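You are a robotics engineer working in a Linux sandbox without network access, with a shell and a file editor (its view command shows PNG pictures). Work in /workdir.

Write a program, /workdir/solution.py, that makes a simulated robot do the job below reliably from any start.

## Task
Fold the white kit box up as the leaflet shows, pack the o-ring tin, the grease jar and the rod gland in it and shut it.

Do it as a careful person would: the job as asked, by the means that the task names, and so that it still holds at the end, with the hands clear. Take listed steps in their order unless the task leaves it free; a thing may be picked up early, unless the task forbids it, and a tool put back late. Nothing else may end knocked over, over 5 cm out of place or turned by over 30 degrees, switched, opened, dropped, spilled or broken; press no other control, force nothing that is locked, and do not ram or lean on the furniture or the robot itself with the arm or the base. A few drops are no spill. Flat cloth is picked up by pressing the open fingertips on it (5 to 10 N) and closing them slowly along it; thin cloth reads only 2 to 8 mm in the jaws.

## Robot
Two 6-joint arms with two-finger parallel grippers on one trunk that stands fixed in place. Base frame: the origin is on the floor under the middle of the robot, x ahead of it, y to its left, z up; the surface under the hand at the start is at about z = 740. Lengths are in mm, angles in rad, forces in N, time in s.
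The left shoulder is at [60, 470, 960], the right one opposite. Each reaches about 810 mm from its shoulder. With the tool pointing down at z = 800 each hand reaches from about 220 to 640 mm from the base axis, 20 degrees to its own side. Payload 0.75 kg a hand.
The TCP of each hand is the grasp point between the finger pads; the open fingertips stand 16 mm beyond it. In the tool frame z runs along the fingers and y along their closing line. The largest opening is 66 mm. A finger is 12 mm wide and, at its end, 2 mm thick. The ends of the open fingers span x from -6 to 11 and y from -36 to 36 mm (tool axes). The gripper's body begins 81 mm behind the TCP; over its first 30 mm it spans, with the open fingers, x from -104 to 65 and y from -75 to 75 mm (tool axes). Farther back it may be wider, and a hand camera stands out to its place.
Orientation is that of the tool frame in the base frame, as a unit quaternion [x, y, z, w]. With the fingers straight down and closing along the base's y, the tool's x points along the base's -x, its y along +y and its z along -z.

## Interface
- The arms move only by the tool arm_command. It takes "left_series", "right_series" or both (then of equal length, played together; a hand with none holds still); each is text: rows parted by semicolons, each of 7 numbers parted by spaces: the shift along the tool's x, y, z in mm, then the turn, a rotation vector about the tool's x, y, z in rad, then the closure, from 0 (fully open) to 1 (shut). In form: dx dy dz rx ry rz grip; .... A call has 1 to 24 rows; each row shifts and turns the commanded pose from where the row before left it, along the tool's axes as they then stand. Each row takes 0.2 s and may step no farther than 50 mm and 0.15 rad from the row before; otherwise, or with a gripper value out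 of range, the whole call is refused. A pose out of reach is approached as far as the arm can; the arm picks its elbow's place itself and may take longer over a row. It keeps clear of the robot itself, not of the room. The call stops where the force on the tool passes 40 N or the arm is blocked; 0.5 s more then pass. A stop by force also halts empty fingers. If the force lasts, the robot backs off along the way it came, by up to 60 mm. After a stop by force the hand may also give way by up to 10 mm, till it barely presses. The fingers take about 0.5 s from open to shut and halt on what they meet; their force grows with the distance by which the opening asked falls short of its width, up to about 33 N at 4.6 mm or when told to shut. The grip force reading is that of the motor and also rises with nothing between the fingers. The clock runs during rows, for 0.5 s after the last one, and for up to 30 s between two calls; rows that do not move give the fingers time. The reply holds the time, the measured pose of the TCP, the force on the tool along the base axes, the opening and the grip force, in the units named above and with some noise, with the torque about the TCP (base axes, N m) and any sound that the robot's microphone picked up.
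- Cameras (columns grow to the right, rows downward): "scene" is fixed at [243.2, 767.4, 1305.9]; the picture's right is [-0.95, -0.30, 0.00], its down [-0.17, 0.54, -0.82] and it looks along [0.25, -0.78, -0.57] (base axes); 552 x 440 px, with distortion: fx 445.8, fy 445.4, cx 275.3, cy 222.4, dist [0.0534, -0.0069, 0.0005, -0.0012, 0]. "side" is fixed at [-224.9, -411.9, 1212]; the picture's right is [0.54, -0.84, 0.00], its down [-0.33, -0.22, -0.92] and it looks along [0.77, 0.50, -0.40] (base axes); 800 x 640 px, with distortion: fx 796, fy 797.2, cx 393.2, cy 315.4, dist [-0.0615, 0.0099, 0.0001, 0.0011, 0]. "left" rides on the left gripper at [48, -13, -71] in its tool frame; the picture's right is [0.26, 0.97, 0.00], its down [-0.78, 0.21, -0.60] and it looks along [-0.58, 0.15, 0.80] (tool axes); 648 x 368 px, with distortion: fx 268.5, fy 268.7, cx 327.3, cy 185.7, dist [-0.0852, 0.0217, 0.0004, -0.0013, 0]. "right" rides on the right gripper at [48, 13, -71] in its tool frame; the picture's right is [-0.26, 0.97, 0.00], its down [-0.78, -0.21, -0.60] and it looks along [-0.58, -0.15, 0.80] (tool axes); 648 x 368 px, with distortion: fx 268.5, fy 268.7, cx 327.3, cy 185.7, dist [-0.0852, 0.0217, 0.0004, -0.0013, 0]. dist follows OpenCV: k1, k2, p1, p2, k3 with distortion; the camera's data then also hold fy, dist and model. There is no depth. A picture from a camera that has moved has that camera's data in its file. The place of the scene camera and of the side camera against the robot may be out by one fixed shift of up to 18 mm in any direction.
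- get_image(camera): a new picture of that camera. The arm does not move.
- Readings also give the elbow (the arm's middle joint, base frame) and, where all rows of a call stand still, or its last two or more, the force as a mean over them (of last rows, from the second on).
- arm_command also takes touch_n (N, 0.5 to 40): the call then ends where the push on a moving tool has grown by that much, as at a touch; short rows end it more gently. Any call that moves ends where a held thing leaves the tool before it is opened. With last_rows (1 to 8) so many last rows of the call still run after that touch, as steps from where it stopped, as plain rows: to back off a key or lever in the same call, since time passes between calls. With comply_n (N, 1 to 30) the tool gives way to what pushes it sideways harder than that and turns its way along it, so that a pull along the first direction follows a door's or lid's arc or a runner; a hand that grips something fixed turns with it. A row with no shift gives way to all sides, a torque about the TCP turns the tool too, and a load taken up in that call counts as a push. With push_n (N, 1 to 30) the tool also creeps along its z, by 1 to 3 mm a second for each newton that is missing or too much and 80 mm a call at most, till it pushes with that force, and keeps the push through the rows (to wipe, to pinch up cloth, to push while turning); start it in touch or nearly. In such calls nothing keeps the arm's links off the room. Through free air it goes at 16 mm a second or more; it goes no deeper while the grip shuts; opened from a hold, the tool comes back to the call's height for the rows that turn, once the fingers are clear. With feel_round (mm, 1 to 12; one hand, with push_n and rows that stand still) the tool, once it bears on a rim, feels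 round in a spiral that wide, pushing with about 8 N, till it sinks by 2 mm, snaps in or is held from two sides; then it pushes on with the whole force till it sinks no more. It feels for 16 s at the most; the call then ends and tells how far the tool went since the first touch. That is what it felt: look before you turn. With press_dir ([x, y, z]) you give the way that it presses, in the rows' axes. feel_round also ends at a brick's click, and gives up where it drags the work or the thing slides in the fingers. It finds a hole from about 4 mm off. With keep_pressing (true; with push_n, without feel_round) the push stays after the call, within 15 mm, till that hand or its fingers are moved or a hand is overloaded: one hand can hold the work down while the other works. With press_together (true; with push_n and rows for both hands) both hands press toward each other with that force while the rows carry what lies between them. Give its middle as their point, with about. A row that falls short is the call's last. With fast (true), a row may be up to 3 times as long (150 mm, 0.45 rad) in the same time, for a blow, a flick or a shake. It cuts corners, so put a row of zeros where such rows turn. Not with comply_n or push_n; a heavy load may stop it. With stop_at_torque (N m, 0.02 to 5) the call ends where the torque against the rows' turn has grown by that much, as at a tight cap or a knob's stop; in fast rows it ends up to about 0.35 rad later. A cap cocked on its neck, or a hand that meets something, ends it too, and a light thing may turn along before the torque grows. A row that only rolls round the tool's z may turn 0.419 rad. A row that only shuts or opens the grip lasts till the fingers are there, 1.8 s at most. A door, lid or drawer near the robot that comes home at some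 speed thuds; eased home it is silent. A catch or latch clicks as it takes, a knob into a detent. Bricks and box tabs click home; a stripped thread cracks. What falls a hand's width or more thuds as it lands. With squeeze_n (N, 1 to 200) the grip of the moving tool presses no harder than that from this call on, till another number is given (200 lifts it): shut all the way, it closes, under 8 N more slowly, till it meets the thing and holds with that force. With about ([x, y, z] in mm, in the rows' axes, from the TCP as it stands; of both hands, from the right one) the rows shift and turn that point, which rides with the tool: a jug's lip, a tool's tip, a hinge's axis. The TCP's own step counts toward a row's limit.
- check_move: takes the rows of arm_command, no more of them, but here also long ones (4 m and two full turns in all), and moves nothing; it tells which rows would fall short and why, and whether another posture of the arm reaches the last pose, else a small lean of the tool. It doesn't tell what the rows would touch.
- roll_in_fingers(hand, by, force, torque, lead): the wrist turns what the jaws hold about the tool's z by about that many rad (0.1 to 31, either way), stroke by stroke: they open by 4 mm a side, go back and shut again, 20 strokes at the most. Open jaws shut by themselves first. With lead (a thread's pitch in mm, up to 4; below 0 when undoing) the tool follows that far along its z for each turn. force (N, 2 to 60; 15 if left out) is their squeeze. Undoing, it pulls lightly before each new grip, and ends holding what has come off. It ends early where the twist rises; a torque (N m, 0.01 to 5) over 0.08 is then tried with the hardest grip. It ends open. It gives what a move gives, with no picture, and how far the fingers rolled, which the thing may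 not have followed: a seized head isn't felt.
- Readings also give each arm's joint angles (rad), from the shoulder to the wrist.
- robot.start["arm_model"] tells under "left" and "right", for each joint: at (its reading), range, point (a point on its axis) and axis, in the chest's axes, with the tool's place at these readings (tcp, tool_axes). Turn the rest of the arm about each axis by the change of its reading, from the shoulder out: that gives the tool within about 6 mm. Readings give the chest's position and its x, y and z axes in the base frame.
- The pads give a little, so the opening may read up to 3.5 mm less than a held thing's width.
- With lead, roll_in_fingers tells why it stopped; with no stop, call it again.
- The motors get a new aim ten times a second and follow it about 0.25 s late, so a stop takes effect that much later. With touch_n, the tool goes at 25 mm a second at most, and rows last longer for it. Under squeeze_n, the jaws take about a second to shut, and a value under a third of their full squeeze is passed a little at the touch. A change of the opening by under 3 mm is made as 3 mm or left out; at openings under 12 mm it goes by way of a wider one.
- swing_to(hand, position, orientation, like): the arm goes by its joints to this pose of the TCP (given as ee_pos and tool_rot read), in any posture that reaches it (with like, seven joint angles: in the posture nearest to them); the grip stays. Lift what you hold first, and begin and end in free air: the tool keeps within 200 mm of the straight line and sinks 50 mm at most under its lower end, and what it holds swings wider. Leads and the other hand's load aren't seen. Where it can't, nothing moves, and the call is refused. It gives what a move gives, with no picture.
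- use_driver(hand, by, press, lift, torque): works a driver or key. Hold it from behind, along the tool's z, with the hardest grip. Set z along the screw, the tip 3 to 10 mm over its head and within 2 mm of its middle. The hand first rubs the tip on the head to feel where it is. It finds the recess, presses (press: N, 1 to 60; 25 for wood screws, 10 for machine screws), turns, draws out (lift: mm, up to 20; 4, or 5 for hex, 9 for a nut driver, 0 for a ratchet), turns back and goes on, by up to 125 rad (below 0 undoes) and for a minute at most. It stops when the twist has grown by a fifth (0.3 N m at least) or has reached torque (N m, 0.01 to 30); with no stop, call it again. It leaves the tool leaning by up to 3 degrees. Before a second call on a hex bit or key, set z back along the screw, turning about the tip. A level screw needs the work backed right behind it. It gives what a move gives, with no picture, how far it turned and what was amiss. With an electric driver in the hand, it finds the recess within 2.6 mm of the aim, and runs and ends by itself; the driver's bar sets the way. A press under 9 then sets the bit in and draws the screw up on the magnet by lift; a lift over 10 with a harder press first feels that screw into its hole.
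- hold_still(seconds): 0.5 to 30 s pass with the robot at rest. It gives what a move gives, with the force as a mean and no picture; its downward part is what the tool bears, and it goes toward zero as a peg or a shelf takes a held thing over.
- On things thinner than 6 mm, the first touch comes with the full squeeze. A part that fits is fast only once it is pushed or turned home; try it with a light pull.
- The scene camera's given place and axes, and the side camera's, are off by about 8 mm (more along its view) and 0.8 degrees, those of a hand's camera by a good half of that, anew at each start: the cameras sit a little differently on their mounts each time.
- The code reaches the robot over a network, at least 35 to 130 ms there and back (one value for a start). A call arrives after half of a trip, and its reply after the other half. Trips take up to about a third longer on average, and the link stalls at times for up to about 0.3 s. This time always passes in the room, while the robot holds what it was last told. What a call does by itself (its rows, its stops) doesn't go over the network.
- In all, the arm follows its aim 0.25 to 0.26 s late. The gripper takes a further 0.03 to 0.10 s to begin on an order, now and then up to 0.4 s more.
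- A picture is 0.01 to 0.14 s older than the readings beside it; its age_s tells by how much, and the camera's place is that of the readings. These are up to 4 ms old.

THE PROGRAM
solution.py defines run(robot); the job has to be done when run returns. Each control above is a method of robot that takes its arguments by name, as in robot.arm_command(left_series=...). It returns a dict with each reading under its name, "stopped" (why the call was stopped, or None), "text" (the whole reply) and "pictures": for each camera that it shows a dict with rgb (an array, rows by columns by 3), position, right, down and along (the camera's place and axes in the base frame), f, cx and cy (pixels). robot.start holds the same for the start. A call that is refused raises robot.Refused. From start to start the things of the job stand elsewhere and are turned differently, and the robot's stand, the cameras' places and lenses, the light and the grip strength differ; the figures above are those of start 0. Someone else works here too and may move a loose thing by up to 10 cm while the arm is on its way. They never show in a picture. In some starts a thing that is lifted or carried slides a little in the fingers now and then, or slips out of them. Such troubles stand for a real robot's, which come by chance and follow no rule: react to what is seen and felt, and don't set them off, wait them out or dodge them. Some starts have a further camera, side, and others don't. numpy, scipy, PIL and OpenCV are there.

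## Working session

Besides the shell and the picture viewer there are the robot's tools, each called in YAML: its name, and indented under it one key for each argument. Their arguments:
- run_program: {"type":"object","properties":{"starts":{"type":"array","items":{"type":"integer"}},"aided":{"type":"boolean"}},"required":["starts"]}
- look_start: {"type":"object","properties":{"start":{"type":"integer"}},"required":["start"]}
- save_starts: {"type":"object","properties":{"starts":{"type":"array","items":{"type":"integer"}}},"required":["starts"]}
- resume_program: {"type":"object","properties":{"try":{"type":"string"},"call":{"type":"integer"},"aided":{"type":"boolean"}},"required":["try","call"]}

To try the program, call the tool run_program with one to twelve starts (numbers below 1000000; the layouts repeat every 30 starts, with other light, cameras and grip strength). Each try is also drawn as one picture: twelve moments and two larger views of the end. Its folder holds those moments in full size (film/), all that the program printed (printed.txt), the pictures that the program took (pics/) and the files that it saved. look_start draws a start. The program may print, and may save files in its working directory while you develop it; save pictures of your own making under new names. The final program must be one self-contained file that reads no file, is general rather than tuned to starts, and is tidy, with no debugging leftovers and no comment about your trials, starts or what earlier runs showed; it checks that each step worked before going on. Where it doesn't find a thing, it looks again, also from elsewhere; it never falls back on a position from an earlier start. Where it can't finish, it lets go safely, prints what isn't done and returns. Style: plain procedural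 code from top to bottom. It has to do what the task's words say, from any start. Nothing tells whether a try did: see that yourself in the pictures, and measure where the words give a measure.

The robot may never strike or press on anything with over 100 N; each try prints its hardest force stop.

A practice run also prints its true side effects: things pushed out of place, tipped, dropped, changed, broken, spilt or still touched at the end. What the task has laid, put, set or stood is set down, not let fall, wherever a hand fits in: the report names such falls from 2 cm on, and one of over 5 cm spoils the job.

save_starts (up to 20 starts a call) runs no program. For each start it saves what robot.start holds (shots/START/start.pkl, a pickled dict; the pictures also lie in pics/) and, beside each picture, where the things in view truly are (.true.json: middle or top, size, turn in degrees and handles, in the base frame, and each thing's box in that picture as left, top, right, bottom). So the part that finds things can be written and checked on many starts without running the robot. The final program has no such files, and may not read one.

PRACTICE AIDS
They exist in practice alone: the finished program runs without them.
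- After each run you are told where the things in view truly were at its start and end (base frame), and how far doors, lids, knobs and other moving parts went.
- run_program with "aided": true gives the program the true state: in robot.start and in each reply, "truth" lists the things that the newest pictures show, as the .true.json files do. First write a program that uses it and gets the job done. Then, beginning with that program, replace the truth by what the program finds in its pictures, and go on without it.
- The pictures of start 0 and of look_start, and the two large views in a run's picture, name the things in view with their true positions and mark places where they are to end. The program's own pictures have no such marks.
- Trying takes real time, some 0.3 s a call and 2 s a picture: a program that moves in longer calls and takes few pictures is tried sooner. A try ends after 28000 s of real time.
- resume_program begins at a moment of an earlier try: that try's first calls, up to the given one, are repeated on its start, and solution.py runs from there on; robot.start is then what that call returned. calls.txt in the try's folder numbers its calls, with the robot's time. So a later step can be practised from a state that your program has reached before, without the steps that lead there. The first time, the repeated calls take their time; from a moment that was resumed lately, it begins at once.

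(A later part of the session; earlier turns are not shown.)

```bash
cd /workdir && ls && wc -l src/*.py && cat src/a_geom.py src/b_arm.py
```

```text
__pycache__
b.sh
dev
geo.py
l.sh
l2.sh
l3.sh
lg.sh
lib0.py
ll.sh
lv.sh
pics
rect.py
runs
shots
solution.py
src
start0
tab.py
v
  170 src/a_geom.py
  207 src/b_arm.py
  200 src/c_see.py
   27 src/d_look.py
  834 src/e_steps.py
    4 src/x.py
   25 src/y_truth.py
  105 src/z_dev.py
 1572 total
"""Fold the white kit box, pack the o-ring tin, the grease jar and the rod gland in it, and shut it.

Lengths are in mm, angles in degrees (joints in rad), forces in N; a pose is a 4x4 matrix.
The box frame lies on the table under the middle of the box's floor, with y toward the lid.
"""
from types import SimpleNamespace

import cv2
import numpy as np
from scipy.ndimage import map_coordinates
from scipy.spatial.transform import Rotation

S = SimpleNamespace()       # what is known of the robot and the things; filled by begin()


class Failed(Exception):
    """A move was cut short or a step did not work; the step can be tried again."""


class GiveUp(Exception):
    """A step cannot be finished."""


# ---------------------------------------------------------------- geometry

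TABLE = 740.0
UP = np.array([0.0, 0.0, 1.0])
DOWN = np.diag([-1.0, 1.0, -1.0])       # the tool pointing down, closing along y


def turn(axis, angle):
    return Rotation.from_rotvec(np.asarray(axis, float) * np.radians(angle)).as_matrix()


def rx(angle):
    return turn((1, 0, 0), angle)


def ry(angle):
    return turn((0, 1, 0), angle)


def rz(angle):
    return turn((0, 0, 1), angle)


def unit(v):
    return np.asarray(v, float) / np.linalg.norm(v)


def polar(angle):
    return np.array([np.cos(np.radians(angle)), np.sin(np.radians(angle))])


def pose(R, p):
    T = np.eye(4)
    T[:3, :3], T[:3, 3] = R, p
    return T


def shift(x=0.0, y=0.0, z=0.0):
    return pose(np.eye(3), (x, y, z))


def about(point, R):
    return pose(R, np.asarray(point, float) - R @ point)


def inverse(T):
    return pose(T[:3, :3].T, -T[:3, :3].T @ T[:3, 3])


def apply(T, points):
    return np.asarray(points, float) @ T[:3, :3].T + T[:3, 3]


def nudge(x):
    """The small pose change given by a rotation vector (rad) and a shift."""
    return pose(Rotation.from_rotvec(x[:3]).as_matrix(), x[3:6])


def between(A, B):
    """The nudge that takes pose A to pose B."""
    D = inverse(A) @ B
    return np.r_[Rotation.from_matrix(D[:3, :3]).as_rotvec(), D[:3, 3]]


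def on_table(x, y, yaw):
    return pose(rz(yaw), (x, y, TABLE))


def pointing(z, y):
    """Tool axes with the fingers along z, closing along y as nearly as can be."""
    z = unit(z)
    y = unit(y - z * np.dot(y, z))
    return np.column_stack([np.cross(y, z), y, z])


def leaning(heading, tilt=0.0, roll=0.0):
    """Tool axes with the fingers tilted from straight down toward a heading."""
    return rz(heading) @ ry(-tilt) @ rz(roll) @ DOWN


def line(A, B, step, turn_step=0.11):
    """Poses from A (left out) to B, at most a step apart."""
    spin, way = between(A, B)[:3], B[:3, 3] - A[:3, 3]
    n = int(max(1, np.ceil(np.linalg.norm(way) / step), np.ceil(np.linalg.norm(spin) / turn_step)))
    return [pose(A[:3, :3] @ Rotation.from_rotvec(spin * u).as_matrix(), A[:3, 3] + way * u)
            for u in np.arange(1, n + 1) / n]


# ---------------------------------------------------------------- the box and what goes in it

CARD = 2.7                  # thickness
WALL = 53.0                 # height of the walls
SIDE_X, END_Y = 96.5, 86.6  # the floor's creases
WALL_Y = -83.2              # middle of the rolled front wall

# name: diameter, height, place in the box
ITEMS = {'o-ring tin': (53, 23, (-50, -8)), 'grease jar': (41, 24, (3, 14)), 'rod gland': (45, 22, (52, -8))}


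def side(s):
    return 'right side' if s > 0 else 'left side'


def ear(s, e):
    return ('right' if s > 0 else 'left') + (' back ear' if e > 0 else ' front ear')


def wing(s):
    return 'right lid wing' if s > 0 else 'left lid wing'


def make_panels():
    """name: parent panel, a point on its crease, the way outward from it, its outline; all as laid flat."""
    def both(half):
        return np.r_[half, np.array(half)[::-1] * (-1, 1)]

    panels = {
        'floor': (None, (0, 0), (1, 0), both([(SIDE_X, -END_Y), (SIDE_X, END_Y)])),
        'front wall': ('floor', (0, -END_Y), (0, -1), both([(97.8, -139.5), (97.8, -END_Y)])),
        'wall top': ('front wall', (0, -139.5), (0, -1), both([(94.1, -146.4), (94.1, -139.5)])),
        'inner wall': ('wall top', (0, -146.4), (0, -1), both(
            [(35, -198.4), (38, -201.4), (68, -201.4), (71, -198.4), (91.4, -198.4), (94.1, -146.4)])),
        'back wall': ('floor', (0, END_Y), (0, 1), both([(SIDE_X, END_Y), (SIDE_X, 139.4)])),
        'lid': ('back wall', (0, 139.4), (0, 1), both([(91.5, 139.4), (91.5, 301)])),
        'lid flap': ('lid', (0, 301), (0, 1), both([(85.6, 301), (74.7, 344.8)]))}
    for s in (1, -1):
        outline = np.array([(SIDE_X, -83.3), (149.5, -83.3), (149.5, 83.3), (SIDE_X, 83.3)])
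        panels[side(s)] = ('floor', (SIDE_X * s, 0), (s, 0), outline * (s, 1))
        outline = np.array([(99.3, 83.3), (147.5, 83.3), (147.5, 123), (138, 143), (99.3, 143)])
        for e in (1, -1):
            panels[ear(s, e)] = (side(s), (123 * s, 83.3 * e), (0, e), outline * (s, e))
        outline = np.array([(91.5, 143), (104.7, 150.2), (115.6, 159.9), (123.6, 171), (130.9, 184.5),
                            (136, 195.7), (135.3, 276.7), (91.5, 293.9)])
        panels[wing(s)] = ('lid', (91.5 * s, 220), (s, 0), outline * (s, 1))
    return panels


PANELS = make_panels()


def panel_pose(name, angles):
    """What takes a panel from where it lies flat to where the creases' angles put it, in the box frame."""
    parent, point, outward, _ = PANELS[name]
    if parent is None:
        return np.eye(4)
    R = turn((outward[1], -outward[0], 0), angles.get(name, 0.0))
    return panel_pose(parent, angles) @ about((*point, CARD / 2), R)


# ---------------------------------------------------------------- the arms

HANDS = ('left', 'right')
SHOULDER = {'left': np.array([60.0, 470.0, 960.0]), 'right': np.array([60.0, -470.0, 960.0])}
UPPER_ARM, FOREARM, HAND, ELBOW_OFFSET = 305.9, 300.0, 199.8, 0.1958
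OPEN = 66.0
TIP = np.array([2.8, 0.0, 16.07])       # between the fingertips, in the tool frame
TIP_WIDTH = 9.8

# The joints are soft: how far each trails its aim through friction and gravity, and its stiffness (N mm/rad).
FRICTION = np.radians([0.13, 0.45, 0.5, 0.15, 0.22, 0.1])
LOAD_FRICTION = np.radians([0, 0.38, 0, 0, 0, 0])
SAG = np.radians([0, 0.57, 0.22, 0, 0.4, 0])
STIFFNESS = np.array([150, 200, 170, 60, 85, 40]) * 1e3


def other(hand):
    return 'left' if hand == 'right' else 'right'


def forward(hand, q):
    s = 1 if hand == 'right' else -1
    a = np.degrees(q + (0, ELBOW_OFFSET, -ELBOW_OFFSET, 0, 0, 0))
    upper = rz(s * a[0]) @ ry(a[1])
    fore = upper @ ry(a[2])
    R = fore @ rz(s * a[3]) @ ry(a[4]) @ rz(s * a[5])
    return pose(R, SHOULDER[hand] + UPPER_ARM * upper[:, 2] + FOREARM * fore[:, 2] + HAND * R[:, 2])


def stretch(hand, T):
    """How far the wrist is from the shoulder at a pose of the tool."""
    return np.linalg.norm(T[:3, 3] - HAND * T[:3, 2] - SHOULDER[hand])


def backward(hand, T):
    s = 1 if hand == 'right' else -1
    w = T[:3, 3] - HAND * T[:3, 2] - SHOULDER[hand]
    d = min(np.linalg.norm(w), UPPER_ARM + FOREARM - 0.1)
    swing = np.arctan2(w[1], w[0])
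    lift = np.arctan2(np.hypot(w[0], w[1]), w[2])
    lift -= np.arccos((UPPER_ARM ** 2 + d * d - FOREARM ** 2) / (2 * UPPER_ARM * d))
    bend = np.pi - np.arccos((UPPER_ARM ** 2 + FOREARM ** 2 - d * d) / (2 * UPPER_ARM * FOREARM))
    M = (rz(np.degrees(swing)) @ ry(np.degrees(lift + bend))).T @ T[:3, :3]
    return np.array([s * swing, lift - ELBOW_OFFSET, bend + ELBOW_OFFSET, s * np.arctan2(M[1, 2], M[0, 2]),
                     np.arccos(np.clip(M[2, 2], -1, 1)), s * np.arctan2(M[2, 1], -M[2, 0])])


def heading(hand, point):
    return np.degrees(np.arctan2(point[1] - SHOULDER[hand][1], point[0] - SHOULDER[hand][0]))


def joints(hand):
    return np.array(S.reply[hand + '_joint angles'])[[0, 1, 3, 4, 5, 6]]


def read_pose(hand):
    return pose(Rotation.from_quat(S.reply[hand + '_tool_rot']).as_matrix(), S.reply[hand + '_ee_pos'])


def arm_errors(hand, errors=None):
    """The calibration of an arm: where it truly stands, and the offsets of its joints."""
    e = (S.errors if errors is None else errors)[12 * HANDS.index(hand):]
    return shift(*SHOULDER[hand]) @ nudge(e[6:12]) @ shift(*-SHOULDER[hand]), e[:6]


def tool_at(hand, q, errors=None):
    stand, offsets = arm_errors(hand, errors)
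    return stand @ forward(hand, q + offsets)


def tool(hand, errors=None):
    """Where the tool truly is. The read pose has finer steps than the joints' readings, so it is used too."""
    q = joints(hand)
    return tool_at(hand, q, errors) @ inverse(forward(hand, q)) @ read_pose(hand)


def joints_for(hand, T):
    stand, offsets = arm_errors(hand)
    return backward(hand, inverse(stand) @ T) - offsets


def lead(hand, q, force=None):
    """How far the joints' aim must run ahead for them to rest at q while the fingertips push with a force."""
    slope = q[1] + q[2]
    wrist = np.sin(slope) * np.cos(q[4]) + np.cos(slope) * np.sin(q[4]) * np.cos(q[3])
    elbow = np.sin(slope) + 0.25 * wrist
    load = np.array([0, 1.4 * np.sin(q[1] + ELBOW_OFFSET) + elbow, elbow, 0, wrist, 0])
    ahead = (FRICTION + LOAD_FRICTION * abs(load)) * S.drift[hand] - SAG * load
    if force is not None and force.any():
        tip = apply(forward(hand, q), TIP)
        ahead += [(apply(forward(hand, q + d), TIP) - tip) @ force / 1e-5 for d in np.eye(6) * 1e-5] / STIFFNESS
    return ahead


def felt_command(hand):
    """The commanded pose that would explain where the free arm rests."""
    q = joints(hand)
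    return forward(hand, q + lead(hand, q)) @ inverse(forward(hand, q)) @ read_pose(hand)


def start_afresh(hand):
    """After a stop the arm holds still where it is, and earlier commands no longer count."""
    S.drift[hand] = np.zeros(6)
    S.command[hand], S.goal[hand], S.trust[hand] = felt_command(hand), tool(hand), 0


def heard(reply):
    S.clicks += reply['text'].count('click')
    return reply


def send(series, yielding=False, **options):
    """One arm_command. series: hand -> rows of (shift, turn, opening). With yielding, what the jaws hold may give way."""
    text = {hand + '_series': '; '.join(' '.join('%.5f' % v for v in (*r[:6], 1 - r[6] / OPEN)) for r in rows)
            for hand, rows in series.items()}
    S.reply = heard(S.robot.arm_command(**text, **options))
    if S.reply['stopped'] or 'out of reach' in S.reply['text']:
        for hand, rows in series.items():
            start_afresh(hand)
            S.opening[hand] = rows[0][6]
        reason = S.reply['stopped'] or 'a pose is out of reach'
        if not (yielding and 'held thing' in reason):
            raise Failed(reason)
        return False
    return True


def row(T, opening, force=(0, 0, 0)):
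    """A point of a path: the tool's pose, the jaws' opening and the force to push with."""
    return T, opening, np.array(force, float)


def steps_to(hand, start, path):
    """The commanded poses that bring the soft arm along a path of true poses."""
    before, commands = joints_for(hand, start), []
    for T, _, force in path:
        q = joints_for(hand, T)
        if stretch(hand, T) > 603 or abs(q[5]) > 3.05:
            raise Failed('a pose is out of reach')
        S.drift[hand] = np.clip(S.drift[hand] + (q - before) / np.radians(0.1), -1, 1)
        commands.append(forward(hand, q + lead(hand, q, force)))
        before = q
    return commands


def play(paths, yielding=False):
    """Move along paths (hand -> rows, base frame)."""
    count = max(len(path) for path in paths.values())
    paths = {hand: path + path[-1:] * (count - len(path)) for hand, path in paths.items()}
    commands = {hand: steps_to(hand, S.goal[hand], path) for hand, path in paths.items()}
    series = {hand: [] for hand in paths}
    for i in range(count):
        parts = max(len(line(S.command[hand], commands[hand][i], 49, 0.148)) for hand in paths)
        for hand, path in paths.items():
            step = between(S.command[hand], commands[hand][i]) / parts
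            series[hand] += [(*Rotation.from_rotvec(-j * step[:3]).apply(step[3:]), *step[:3], path[i][1])
                             for j in range(parts)]
            S.command[hand], S.goal[hand], S.opening[hand] = commands[hand][i], path[i][0], path[i][1]
    for i in range(0, len(series[hand]), 24):
        if not send({hand: rows[i:i + 24] for hand, rows in series.items()}, yielding):
            break


def jaws(hand, opening, rows=3, **options):
    """Work the jaws with the arm at rest; gives the opening that they reach."""
    send({hand: [(0, 0, 0, 0, 0, 0, opening)] * rows}, True, **options)
    S.opening[hand] = opening
    return S.reply[hand + '_opening']


def wait(seconds):
    S.reply = heard(S.robot.hold_still(seconds=seconds))


def move(hand, poses, step=15, settle=0):
    """Go in straight lines through poses."""
    path, last = [], S.goal[hand]
    for T in poses:
        path += [row(P, S.opening[hand]) for P in line(last, T, step)]
        last = T
    play({hand: path + path[-1:] * settle})


def travel(goals, opening=None):
    """Go through free air by the joints (goals: hand -> pose), and learn from where the arms come to rest."""
    paths = {}
    for hand, T in goals.items():
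        a, b = joints_for(hand, S.goal[hand]), joints_for(hand, T)
        n = int(max(1, np.ceil(max(abs(b - a) / (0.07, 0.07, 0.09, 0.11, 0.11, 0.12)))))
        width = S.opening[hand] if opening is None else opening
        paths[hand] = [row(tool_at(hand, a + (b - a) * min(1, i / n)), width) for i in range(1, n + 2)]
    play(paths)
    for hand in goals:
        if abs(S.drift[hand][1:3]).min() > 0.99:
            off = between(S.command[hand], felt_command(hand))
            S.trust[hand] = min(S.trust[hand] + 1, 4) if np.linalg.norm(off[3:]) < 10 else 1
            S.command[hand] = S.command[hand] @ nudge(off / S.trust[hand])


def raised(T, height):
    return shift(z=height) @ T


def backed(T, distance):
    return T @ shift(z=-distance)
```

```bash
cd /workdir && cat src/c_see.py src/d_look.py src/y_truth.py
```

```text
# ---------------------------------------------------------------- cameras

def camera_pose(picture):
    """The camera's pose as given with its picture."""
    U, _, V = np.linalg.svd(np.column_stack([picture['right'], picture['down'], picture['along']]))
    return pose(U @ V, picture['position'])


def project(picture, camera, points):
    """Pixels of points, for a camera at a pose in the points' frame."""
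    P = apply(inverse(camera), points)
    depth = np.maximum(P[..., 2], 1e-3)
    x, y = P[..., 0] / depth, P[..., 1] / depth
    k1, k2, p1, p2, k3 = picture['dist']
    r = np.minimum(x * x + y * y, 3)
    k = 1 + k1 * r + k2 * r ** 2 + k3 * r ** 3
    return np.stack([picture['f'] * (x * k + 2 * p1 * x * y + p2 * (r + 2 * x * x)) + picture['cx'],
                     picture['fy'] * (y * k + 2 * p2 * x * y + p1 * (r + 2 * y * y)) + picture['cy']], -1)


def sample(image, pixels, outside=np.nan):
    return map_coordinates(image, [pixels[..., 1], pixels[..., 0]], order=1, cval=outside)


def edge_normals(picture, camera, points, along, outward):
    """Pixels of points on edges, and the edges' outward normals in the picture."""
    u = project(picture, camera, points)
    t = project(picture, camera, points + 0.3 * along) - u
    n = t[:, ::-1] * (1, -1) / (np.linalg.norm(t, axis=1, keepdims=True) + 1e-12)
    return u, n * np.sign(((project(picture, camera, points + 0.3 * outward) - u) * n).sum(1))[:, None]


def robust_fit(residuals, x, steps, prior, scale, rounds):
    """Gauss-Newton from x with a prior (an inverse covariance) about zero; gives x, what the data say of it,
    and the residuals."""
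    for _ in range(rounds):
        r = residuals(x)
        J = np.array([(residuals(x + d) - r) / d.sum() for d in np.diag(steps)]).T
        w = 1 / (1 + (r / (2 * scale)) ** 2) / scale ** 2
        information = J.T @ (J * w[:, None])
        x = x - np.linalg.solve(information + prior, J.T @ (w * r) + prior @ x)
    return x, information, residuals(x)


NUDGE_STEPS = [1e-4] * 3 + [0.01] * 3


def nominal_mount(hand):
    s = 1 if hand == 'left' else -1
    return pose(rz(90 - s * 14.85) @ rx(-36.65), (48, -13 * s, -71))


def fit_mount(hand, picture):
    """The hand camera's pose in the tool frame, from the outlines of the open fingers; and how well they fit."""
    y = OPEN / 2
    edges = [((0, y, 16.07), (5.6, y, 16.07), (0, 0, 1)), ((-2.8, y + 0.2, 14.07), (-16.3, y + 3.9, -23.9), (-1, 0, 0)),
             ((8.3, y + 3.36, 13.07), (13.4, y + 14, -11.9), (1, 1, 0))]
    edges = np.r_[edges, np.array(edges) * (1, -1, 1)]
    points, along, outward = np.array([(a + (b - a) * u, unit(b - a), n) for a, b, n in edges
                                       for u in np.linspace(0, 1, 10)]).transpose(1, 0, 2)
    grey = cv2.GaussianBlur(picture['rgb'].astype(np.float32).mean(2), (0, 0), 0.6)
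    mount, x = nominal_mount(hand), np.zeros(6)
    for reach in (30, 22, 15, 8, 4, 2, 2):
        u, n = edge_normals(picture, mount @ nudge(x), points, along, outward)
        offsets = np.arange(-reach - 2, reach + 2.01, 0.25)
        profile = sample(grey, u[:, None] + n[:, None] * offsets[:, None], 0)
        rise = np.where(profile[:, :-16] > 75, 0, profile[:, 12:-4] - profile[:, 4:-12])
        found, seen = u + n * offsets[8:-8][rise.argmax(1)][:, None], rise.max(1) > 25
        x, _, r = robust_fit(lambda x: ((project(picture, mount @ nudge(x), points) - found) * n).sum(1)[seen],
                             x, NUDGE_STEPS, np.diag([200.0] * 3 + [0.28] * 3) ** 2, reach / 5, 3)
    return mount @ nudge(x), np.sum(abs(r) < 0.8) / len(points)


def finger_mask(picture, mount, opening):
    """The pixels that a hand's own fingers cover."""
    tip = [(-2.1, 0, 16), (7.7, 0, 16), (7.7, 2, 16), (-2.1, 2, 16), (-22, 5, -40), (19, 5, -40), (19, 26, -40),
           (-22, 26, -40)]
    root = [(x, y, z) for x in (-26, 21) for y, z in ((5, -40), (28, -40), (28, -62), (4, -62))]
    mask = np.zeros(picture['rgb'].shape[:2], np.uint8)
    for part in (tip, root):
        for s in (1, -1):
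            corners = (np.array(part) + (0, opening / 2, 0)) * (1, s, 1)
            points = np.array([a + (b - a) * u for a in corners for b in corners for u in (0, 0.25, 0.5)])
            pixels = np.clip(project(picture, mount, points), -3000, 3000).astype(np.int32)
            cv2.fillConvexPoly(mask, cv2.convexHull(pixels), 1)
    return cv2.dilate(mask, np.ones((5, 5))) > 0


def take_picture(name):
    return dict(heard(S.robot.get_image(camera=name))['pictures'][name])


# ---------------------------------------------------------------- calibrating the arms on the flat blank

RIM, SLIT, CREASE = range(3)
BLANK_RIM = [[(0, -198.4), (35, -198.4)], [(38, -201.4), (68, -201.4)], [(71, -198.4), (91.4, -198.4), (94.1, -143)],
             [(99.5, -143), (138.5, -143), (148, -123), (147.7, -83.3)], [(149.5, -83.3), (149.5, 83.3)],
             [(147.3, 83.3), (147, 123.5), (137.3, 143), (104, 143)],
             [(104.7, 150.2), (115.6, 159.9), (123.6, 171), (130.9, 184.5), (136, 195.7), (135.3, 276.7), (91.5, 293.9)],
             [(85.6, 303), (74.7, 344.8), (0, 344.8)]]
BLANK_SLITS = [[(38, -79.7), (68, -79.7)], [(99, -88), (99, -136)], [(97.7, 88), (97.7, 136)]]
BLANK_CREASES = [[(96.2, -75), (96.2, 75)], [(0, 86.4), (90, 86.4)], [(103, 83.2), (143, 83.2)],
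                 [(103, -82.6), (143, -82.6)], [(0, 139.4), (85, 139.4)], [(91, 152), (91, 288)], [(0, 300.2), (80, 300.2)]]


def blank_marks():
    """Points on the lines of the flat blank, with each line's direction, outward normal and kind."""
    marks = []
    for kind, chains in enumerate((BLANK_RIM, BLANK_SLITS, BLANK_CREASES)):
        for a, b in (pair for chain in chains for pair in zip(np.array(chain), np.array(chain[1:]))):
            length, t = np.linalg.norm(b - a), unit(b - a)
            n = max(1, int((length - 3) / 5))
            for u in (np.arange(n) - (n - 1) / 2) * 5 + length / 2:
                marks += [(*((a + t * u) * (s, 1)), CARD, t[1] * s, -t[0], 0, kind) for s in (1, -1)]
    marks = np.array(marks)
    return marks[:, :3], np.cross(UP, marks[:, 3:6]), marks[:, 3:6], marks[:, 6].astype(int)


def find_marks(picture, light, camera, marks, reach):
    """Search across each mark of the blank for its line in the picture: where, the normal, and whether found."""
    points, along, outward, kind = marks
    u, n = edge_normals(picture, camera, points, along, outward)
    offsets = np.arange(-reach - 5, reach + 5.01, 0.5)
    pixels = u[:, None] + n[:, None] * offsets[:, None]
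    profile = np.mean([sample(light, pixels + (n[:, ::-1] * (k, -k))[:, None]) for k in (-1.5, 0, 1.5)], 0)

    def at(*steps):
        return np.mean([profile[:, 10 + k:len(offsets) - 10 + k] for k in steps], 0)

    beside = np.minimum(at(-10), at(10))
    rim = np.where(at(-6) > 0.72, at(-2) - at(2), 0) / 0.13
    slit = np.where(beside > 0.72, beside - at(-2, 0, 2), 0) / 0.13
    groove = at(-3, -1, 1, 3)
    crease = np.where((groove > 0.65) & (abs(at(-10) - at(10)) < 0.06), at(-10, -9, 9, 10) - groove, 0) / 0.03
    score = np.nan_to_num(np.choose(kind[:, None], [rim, slit, crease])) * np.isfinite(at(-10, 0, 10))
    offsets, each = offsets[10:-10], np.arange(len(points))
    best = (score * (1 - 0.3 * (offsets / reach) ** 2)).argmax(1)
    seen = (score[each, best] > 1) & (best > 0) & (best < len(offsets) - 1) & (apply(inverse(camera), points)[:, 2] > 20)
    best = np.clip(best, 1, len(offsets) - 2)
    best = np.clip(best - 1 + np.argmax([score[each, best + k] for k in (-1, 0, 1)], 0), 1, len(offsets) - 2)
    a, b, c = (score[each, best + k] for k in (-1, 0, 1))
    offset = offsets[best] + 0.5 * np.clip((a - c) / (2 * (a - 2 * b + c) - 1e-9), -0.5, 0.5)
    return u + n * offset[:, None], n, seen & (a > 0) & (c > 0)


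def fit_blank(picture, light, camera, prior, reaches):
    """The camera's pose over the flat blank, what the picture says of it, and how many marks fit."""
    marks, x = blank_marks(), np.zeros(6)
    for reach in reaches:
        found, n, seen = find_marks(picture, light, camera @ nudge(x), marks, reach)
        seen &= (marks[3] != CREASE) | (reach <= 8)
        points, found, n = marks[0][seen], found[seen], (n * np.where(marks[3] == CREASE, 0.5, 1)[:, None])[seen]
        x, information, r = robust_fit(lambda x: ((project(picture, camera @ nudge(x), points) - found) * n).sum(1),
                                       x, NUDGE_STEPS, prior, max(0.6, reach / 3), 2)
    return camera @ nudge(x), information, np.sum(abs(r) < 1)


def box_state():
    return np.array([np.arctan2(S.box[1, 0], S.box[0, 0]), S.box[0, 3], S.box[1, 3]])


def box_at(state):
    return on_table(state[1], state[2], np.degrees(state[0]))


def learn_from_blank(hand):
    """One Kalman step on the arms' errors and the blank's place, from a picture of the flat blank."""
    picture = take_picture(hand)
    blue = cv2.GaussianBlur(picture['rgb'][..., 2].astype(np.float32), (0, 0), 0.7)
    light = np.where(finger_mask(picture, S.mount[hand], S.reply[hand + '_opening']), np.nan, blue / np.percentile(blue, 92))

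    def camera(x):
        return inverse(box_at(x[24:])) @ tool(hand, x[:24]) @ S.mount[hand]

    x = np.r_[S.errors, box_state()]
    expected = camera(x)
    J = np.array([between(expected, camera(x + d)) / 1e-4 for d in np.eye(len(x)) * 1e-4]).T
    noise = np.diag([0.002] * 3 + [0.5] * 3) ** 2
    spread = J @ S.doubt @ J.T + noise
    prior, wide = np.linalg.inv(spread), spread[0, 0] + spread[1, 1] > 0.025 ** 2
    starts = [np.zeros(6)] + [s * np.linalg.cholesky(spread)[:, k] for k in range(3 * wide) for s in (1.3, -1.3)]
    reaches = (30, 20, 12, 8, 4, 3) if wide else (12, 8, 4, 3)
    fits = [fit_blank(picture, light, expected @ nudge(d), prior, reaches) for d in starts]
    seen, information, count = max(fits, key=lambda fit: fit[2])
    surprise = between(expected, seen)
    if not wide:
        surprise = np.linalg.solve(information + prior * 1e-3, (information + prior) @ surprise)
    spread = spread + 2 * np.linalg.inv(information + prior * 1e-3)
    misfit = surprise @ np.linalg.solve(spread, surprise)
    note('calib', hand, count, surprise * (57.3, 57.3, 57.3, 1, 1, 1), 'chi %.1f' % misfit)
    if count < 40 or misfit > 60:
        return False
    aim = joints_for(hand, S.goal[hand])
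    gain = S.doubt @ J.T @ np.linalg.inv(spread)
    x = x + gain @ surprise
    S.errors, S.box, S.doubt = x[:24], box_at(x[24:]), S.doubt - gain @ J @ S.doubt
    S.goal[hand] = tool_at(hand, aim)
    return True


# Views of the blank for calibration: a place over it (box frame), then the tool's swing, tilt and roll.
COARSE_VIEWS = [((-60, 0, 220), 0, 0, 0), ((-40, -40, 120), 0, 10, 45), ((0, 0, 130), 0, 30, -45)]
FINE_VIEWS = [((-40, -40, 120), 0, 10, 45), ((0, 0, 110), 0, 40, 110), ((-20, 0, 150), 0, 10, 0), ((0, 30, 110), 0, 35, -110),
              ((-110, 0, 110), 40, 30, 0), ((-90, 100, 130), -20, -10, -30)]


def calibrate(views):
    S.doubt[24:], S.doubt[:, 24:] = 0, 0
    S.doubt[24:, 24:] = np.diag(box_doubt()) ** 2
    for hand, s in (('left', 1), ('right', -1)):
        for (x, y, z), swing, tilt, roll in views:
            point = apply(S.box, (x, y * s if y > 50 else y, z))
            point[0] = np.clip(point[0], 300, 480)
            R = leaning(heading(hand, point) + s * swing, tilt, s * roll)
            while stretch(hand, pose(R, point)) > 560:
                point += 5 * unit((SHOULDER[hand] - point) * (1, 1, 0))
            travel({hand: pose(R, point)}, OPEN)
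            learn_from_blank(hand)
        withdraw(hand)
        learn_from_blank(hand)


def expect(name, angle, *stirred):
    S.angles[name] = angle
    S.unsure.update((name, *stirred))


def box_doubt(): return [.005, .4, .4]
def snapshots(cams):
    for c in cams:
        if c in HANDS or c in D.cams: take_picture(c)
def look():
    D.fresh = set(); snapshots(('left', 'right', 'scene')); S.box = true_box()
    for n in PANELS:
        if n in D.fresh and n != 'floor': S.angles[n] = D.truth[n]['now']
    S.unsure = set(); report('look')
def glance(hand):
    take_picture(hand); off = between(S.box, true_box())
    if np.linalg.norm(off[3:]) > 12: report('moved'); raise Failed('the box has been moved')
def items_from_truth():
    for n in ITEMS: S.items[n] = np.array([*D.truth[n]['centre'][:2], D.truth[n]['foot_top_z'][0]])
def find_items():
    travel({'right': pose(leaning(20, -8, 10), (360, -240, 1030))}, OPEN); snapshots(('right',)); travel({'right': READY['right']}); snapshots(('right',)); items_from_truth(); report('items')
def find_item_below(name): take_picture('right'); items_from_truth(); report('below')
def bare_table(name, point): return float(point[1] > -290 and point[0] > 330 and point[0] < 575)
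def survey():
    D.cams = list(S.robot.start['pictures'])
    for h in HANDS: S.mount[h], q = fit_mount(h, S.robot.start['pictures'][h]); note('mount', h, q)
    travel(READY); snapshots(('left', 'right', 'scene', 'side')); S.box = true_box(); report('start')
    calibrate(COARSE_VIEWS); look()
```

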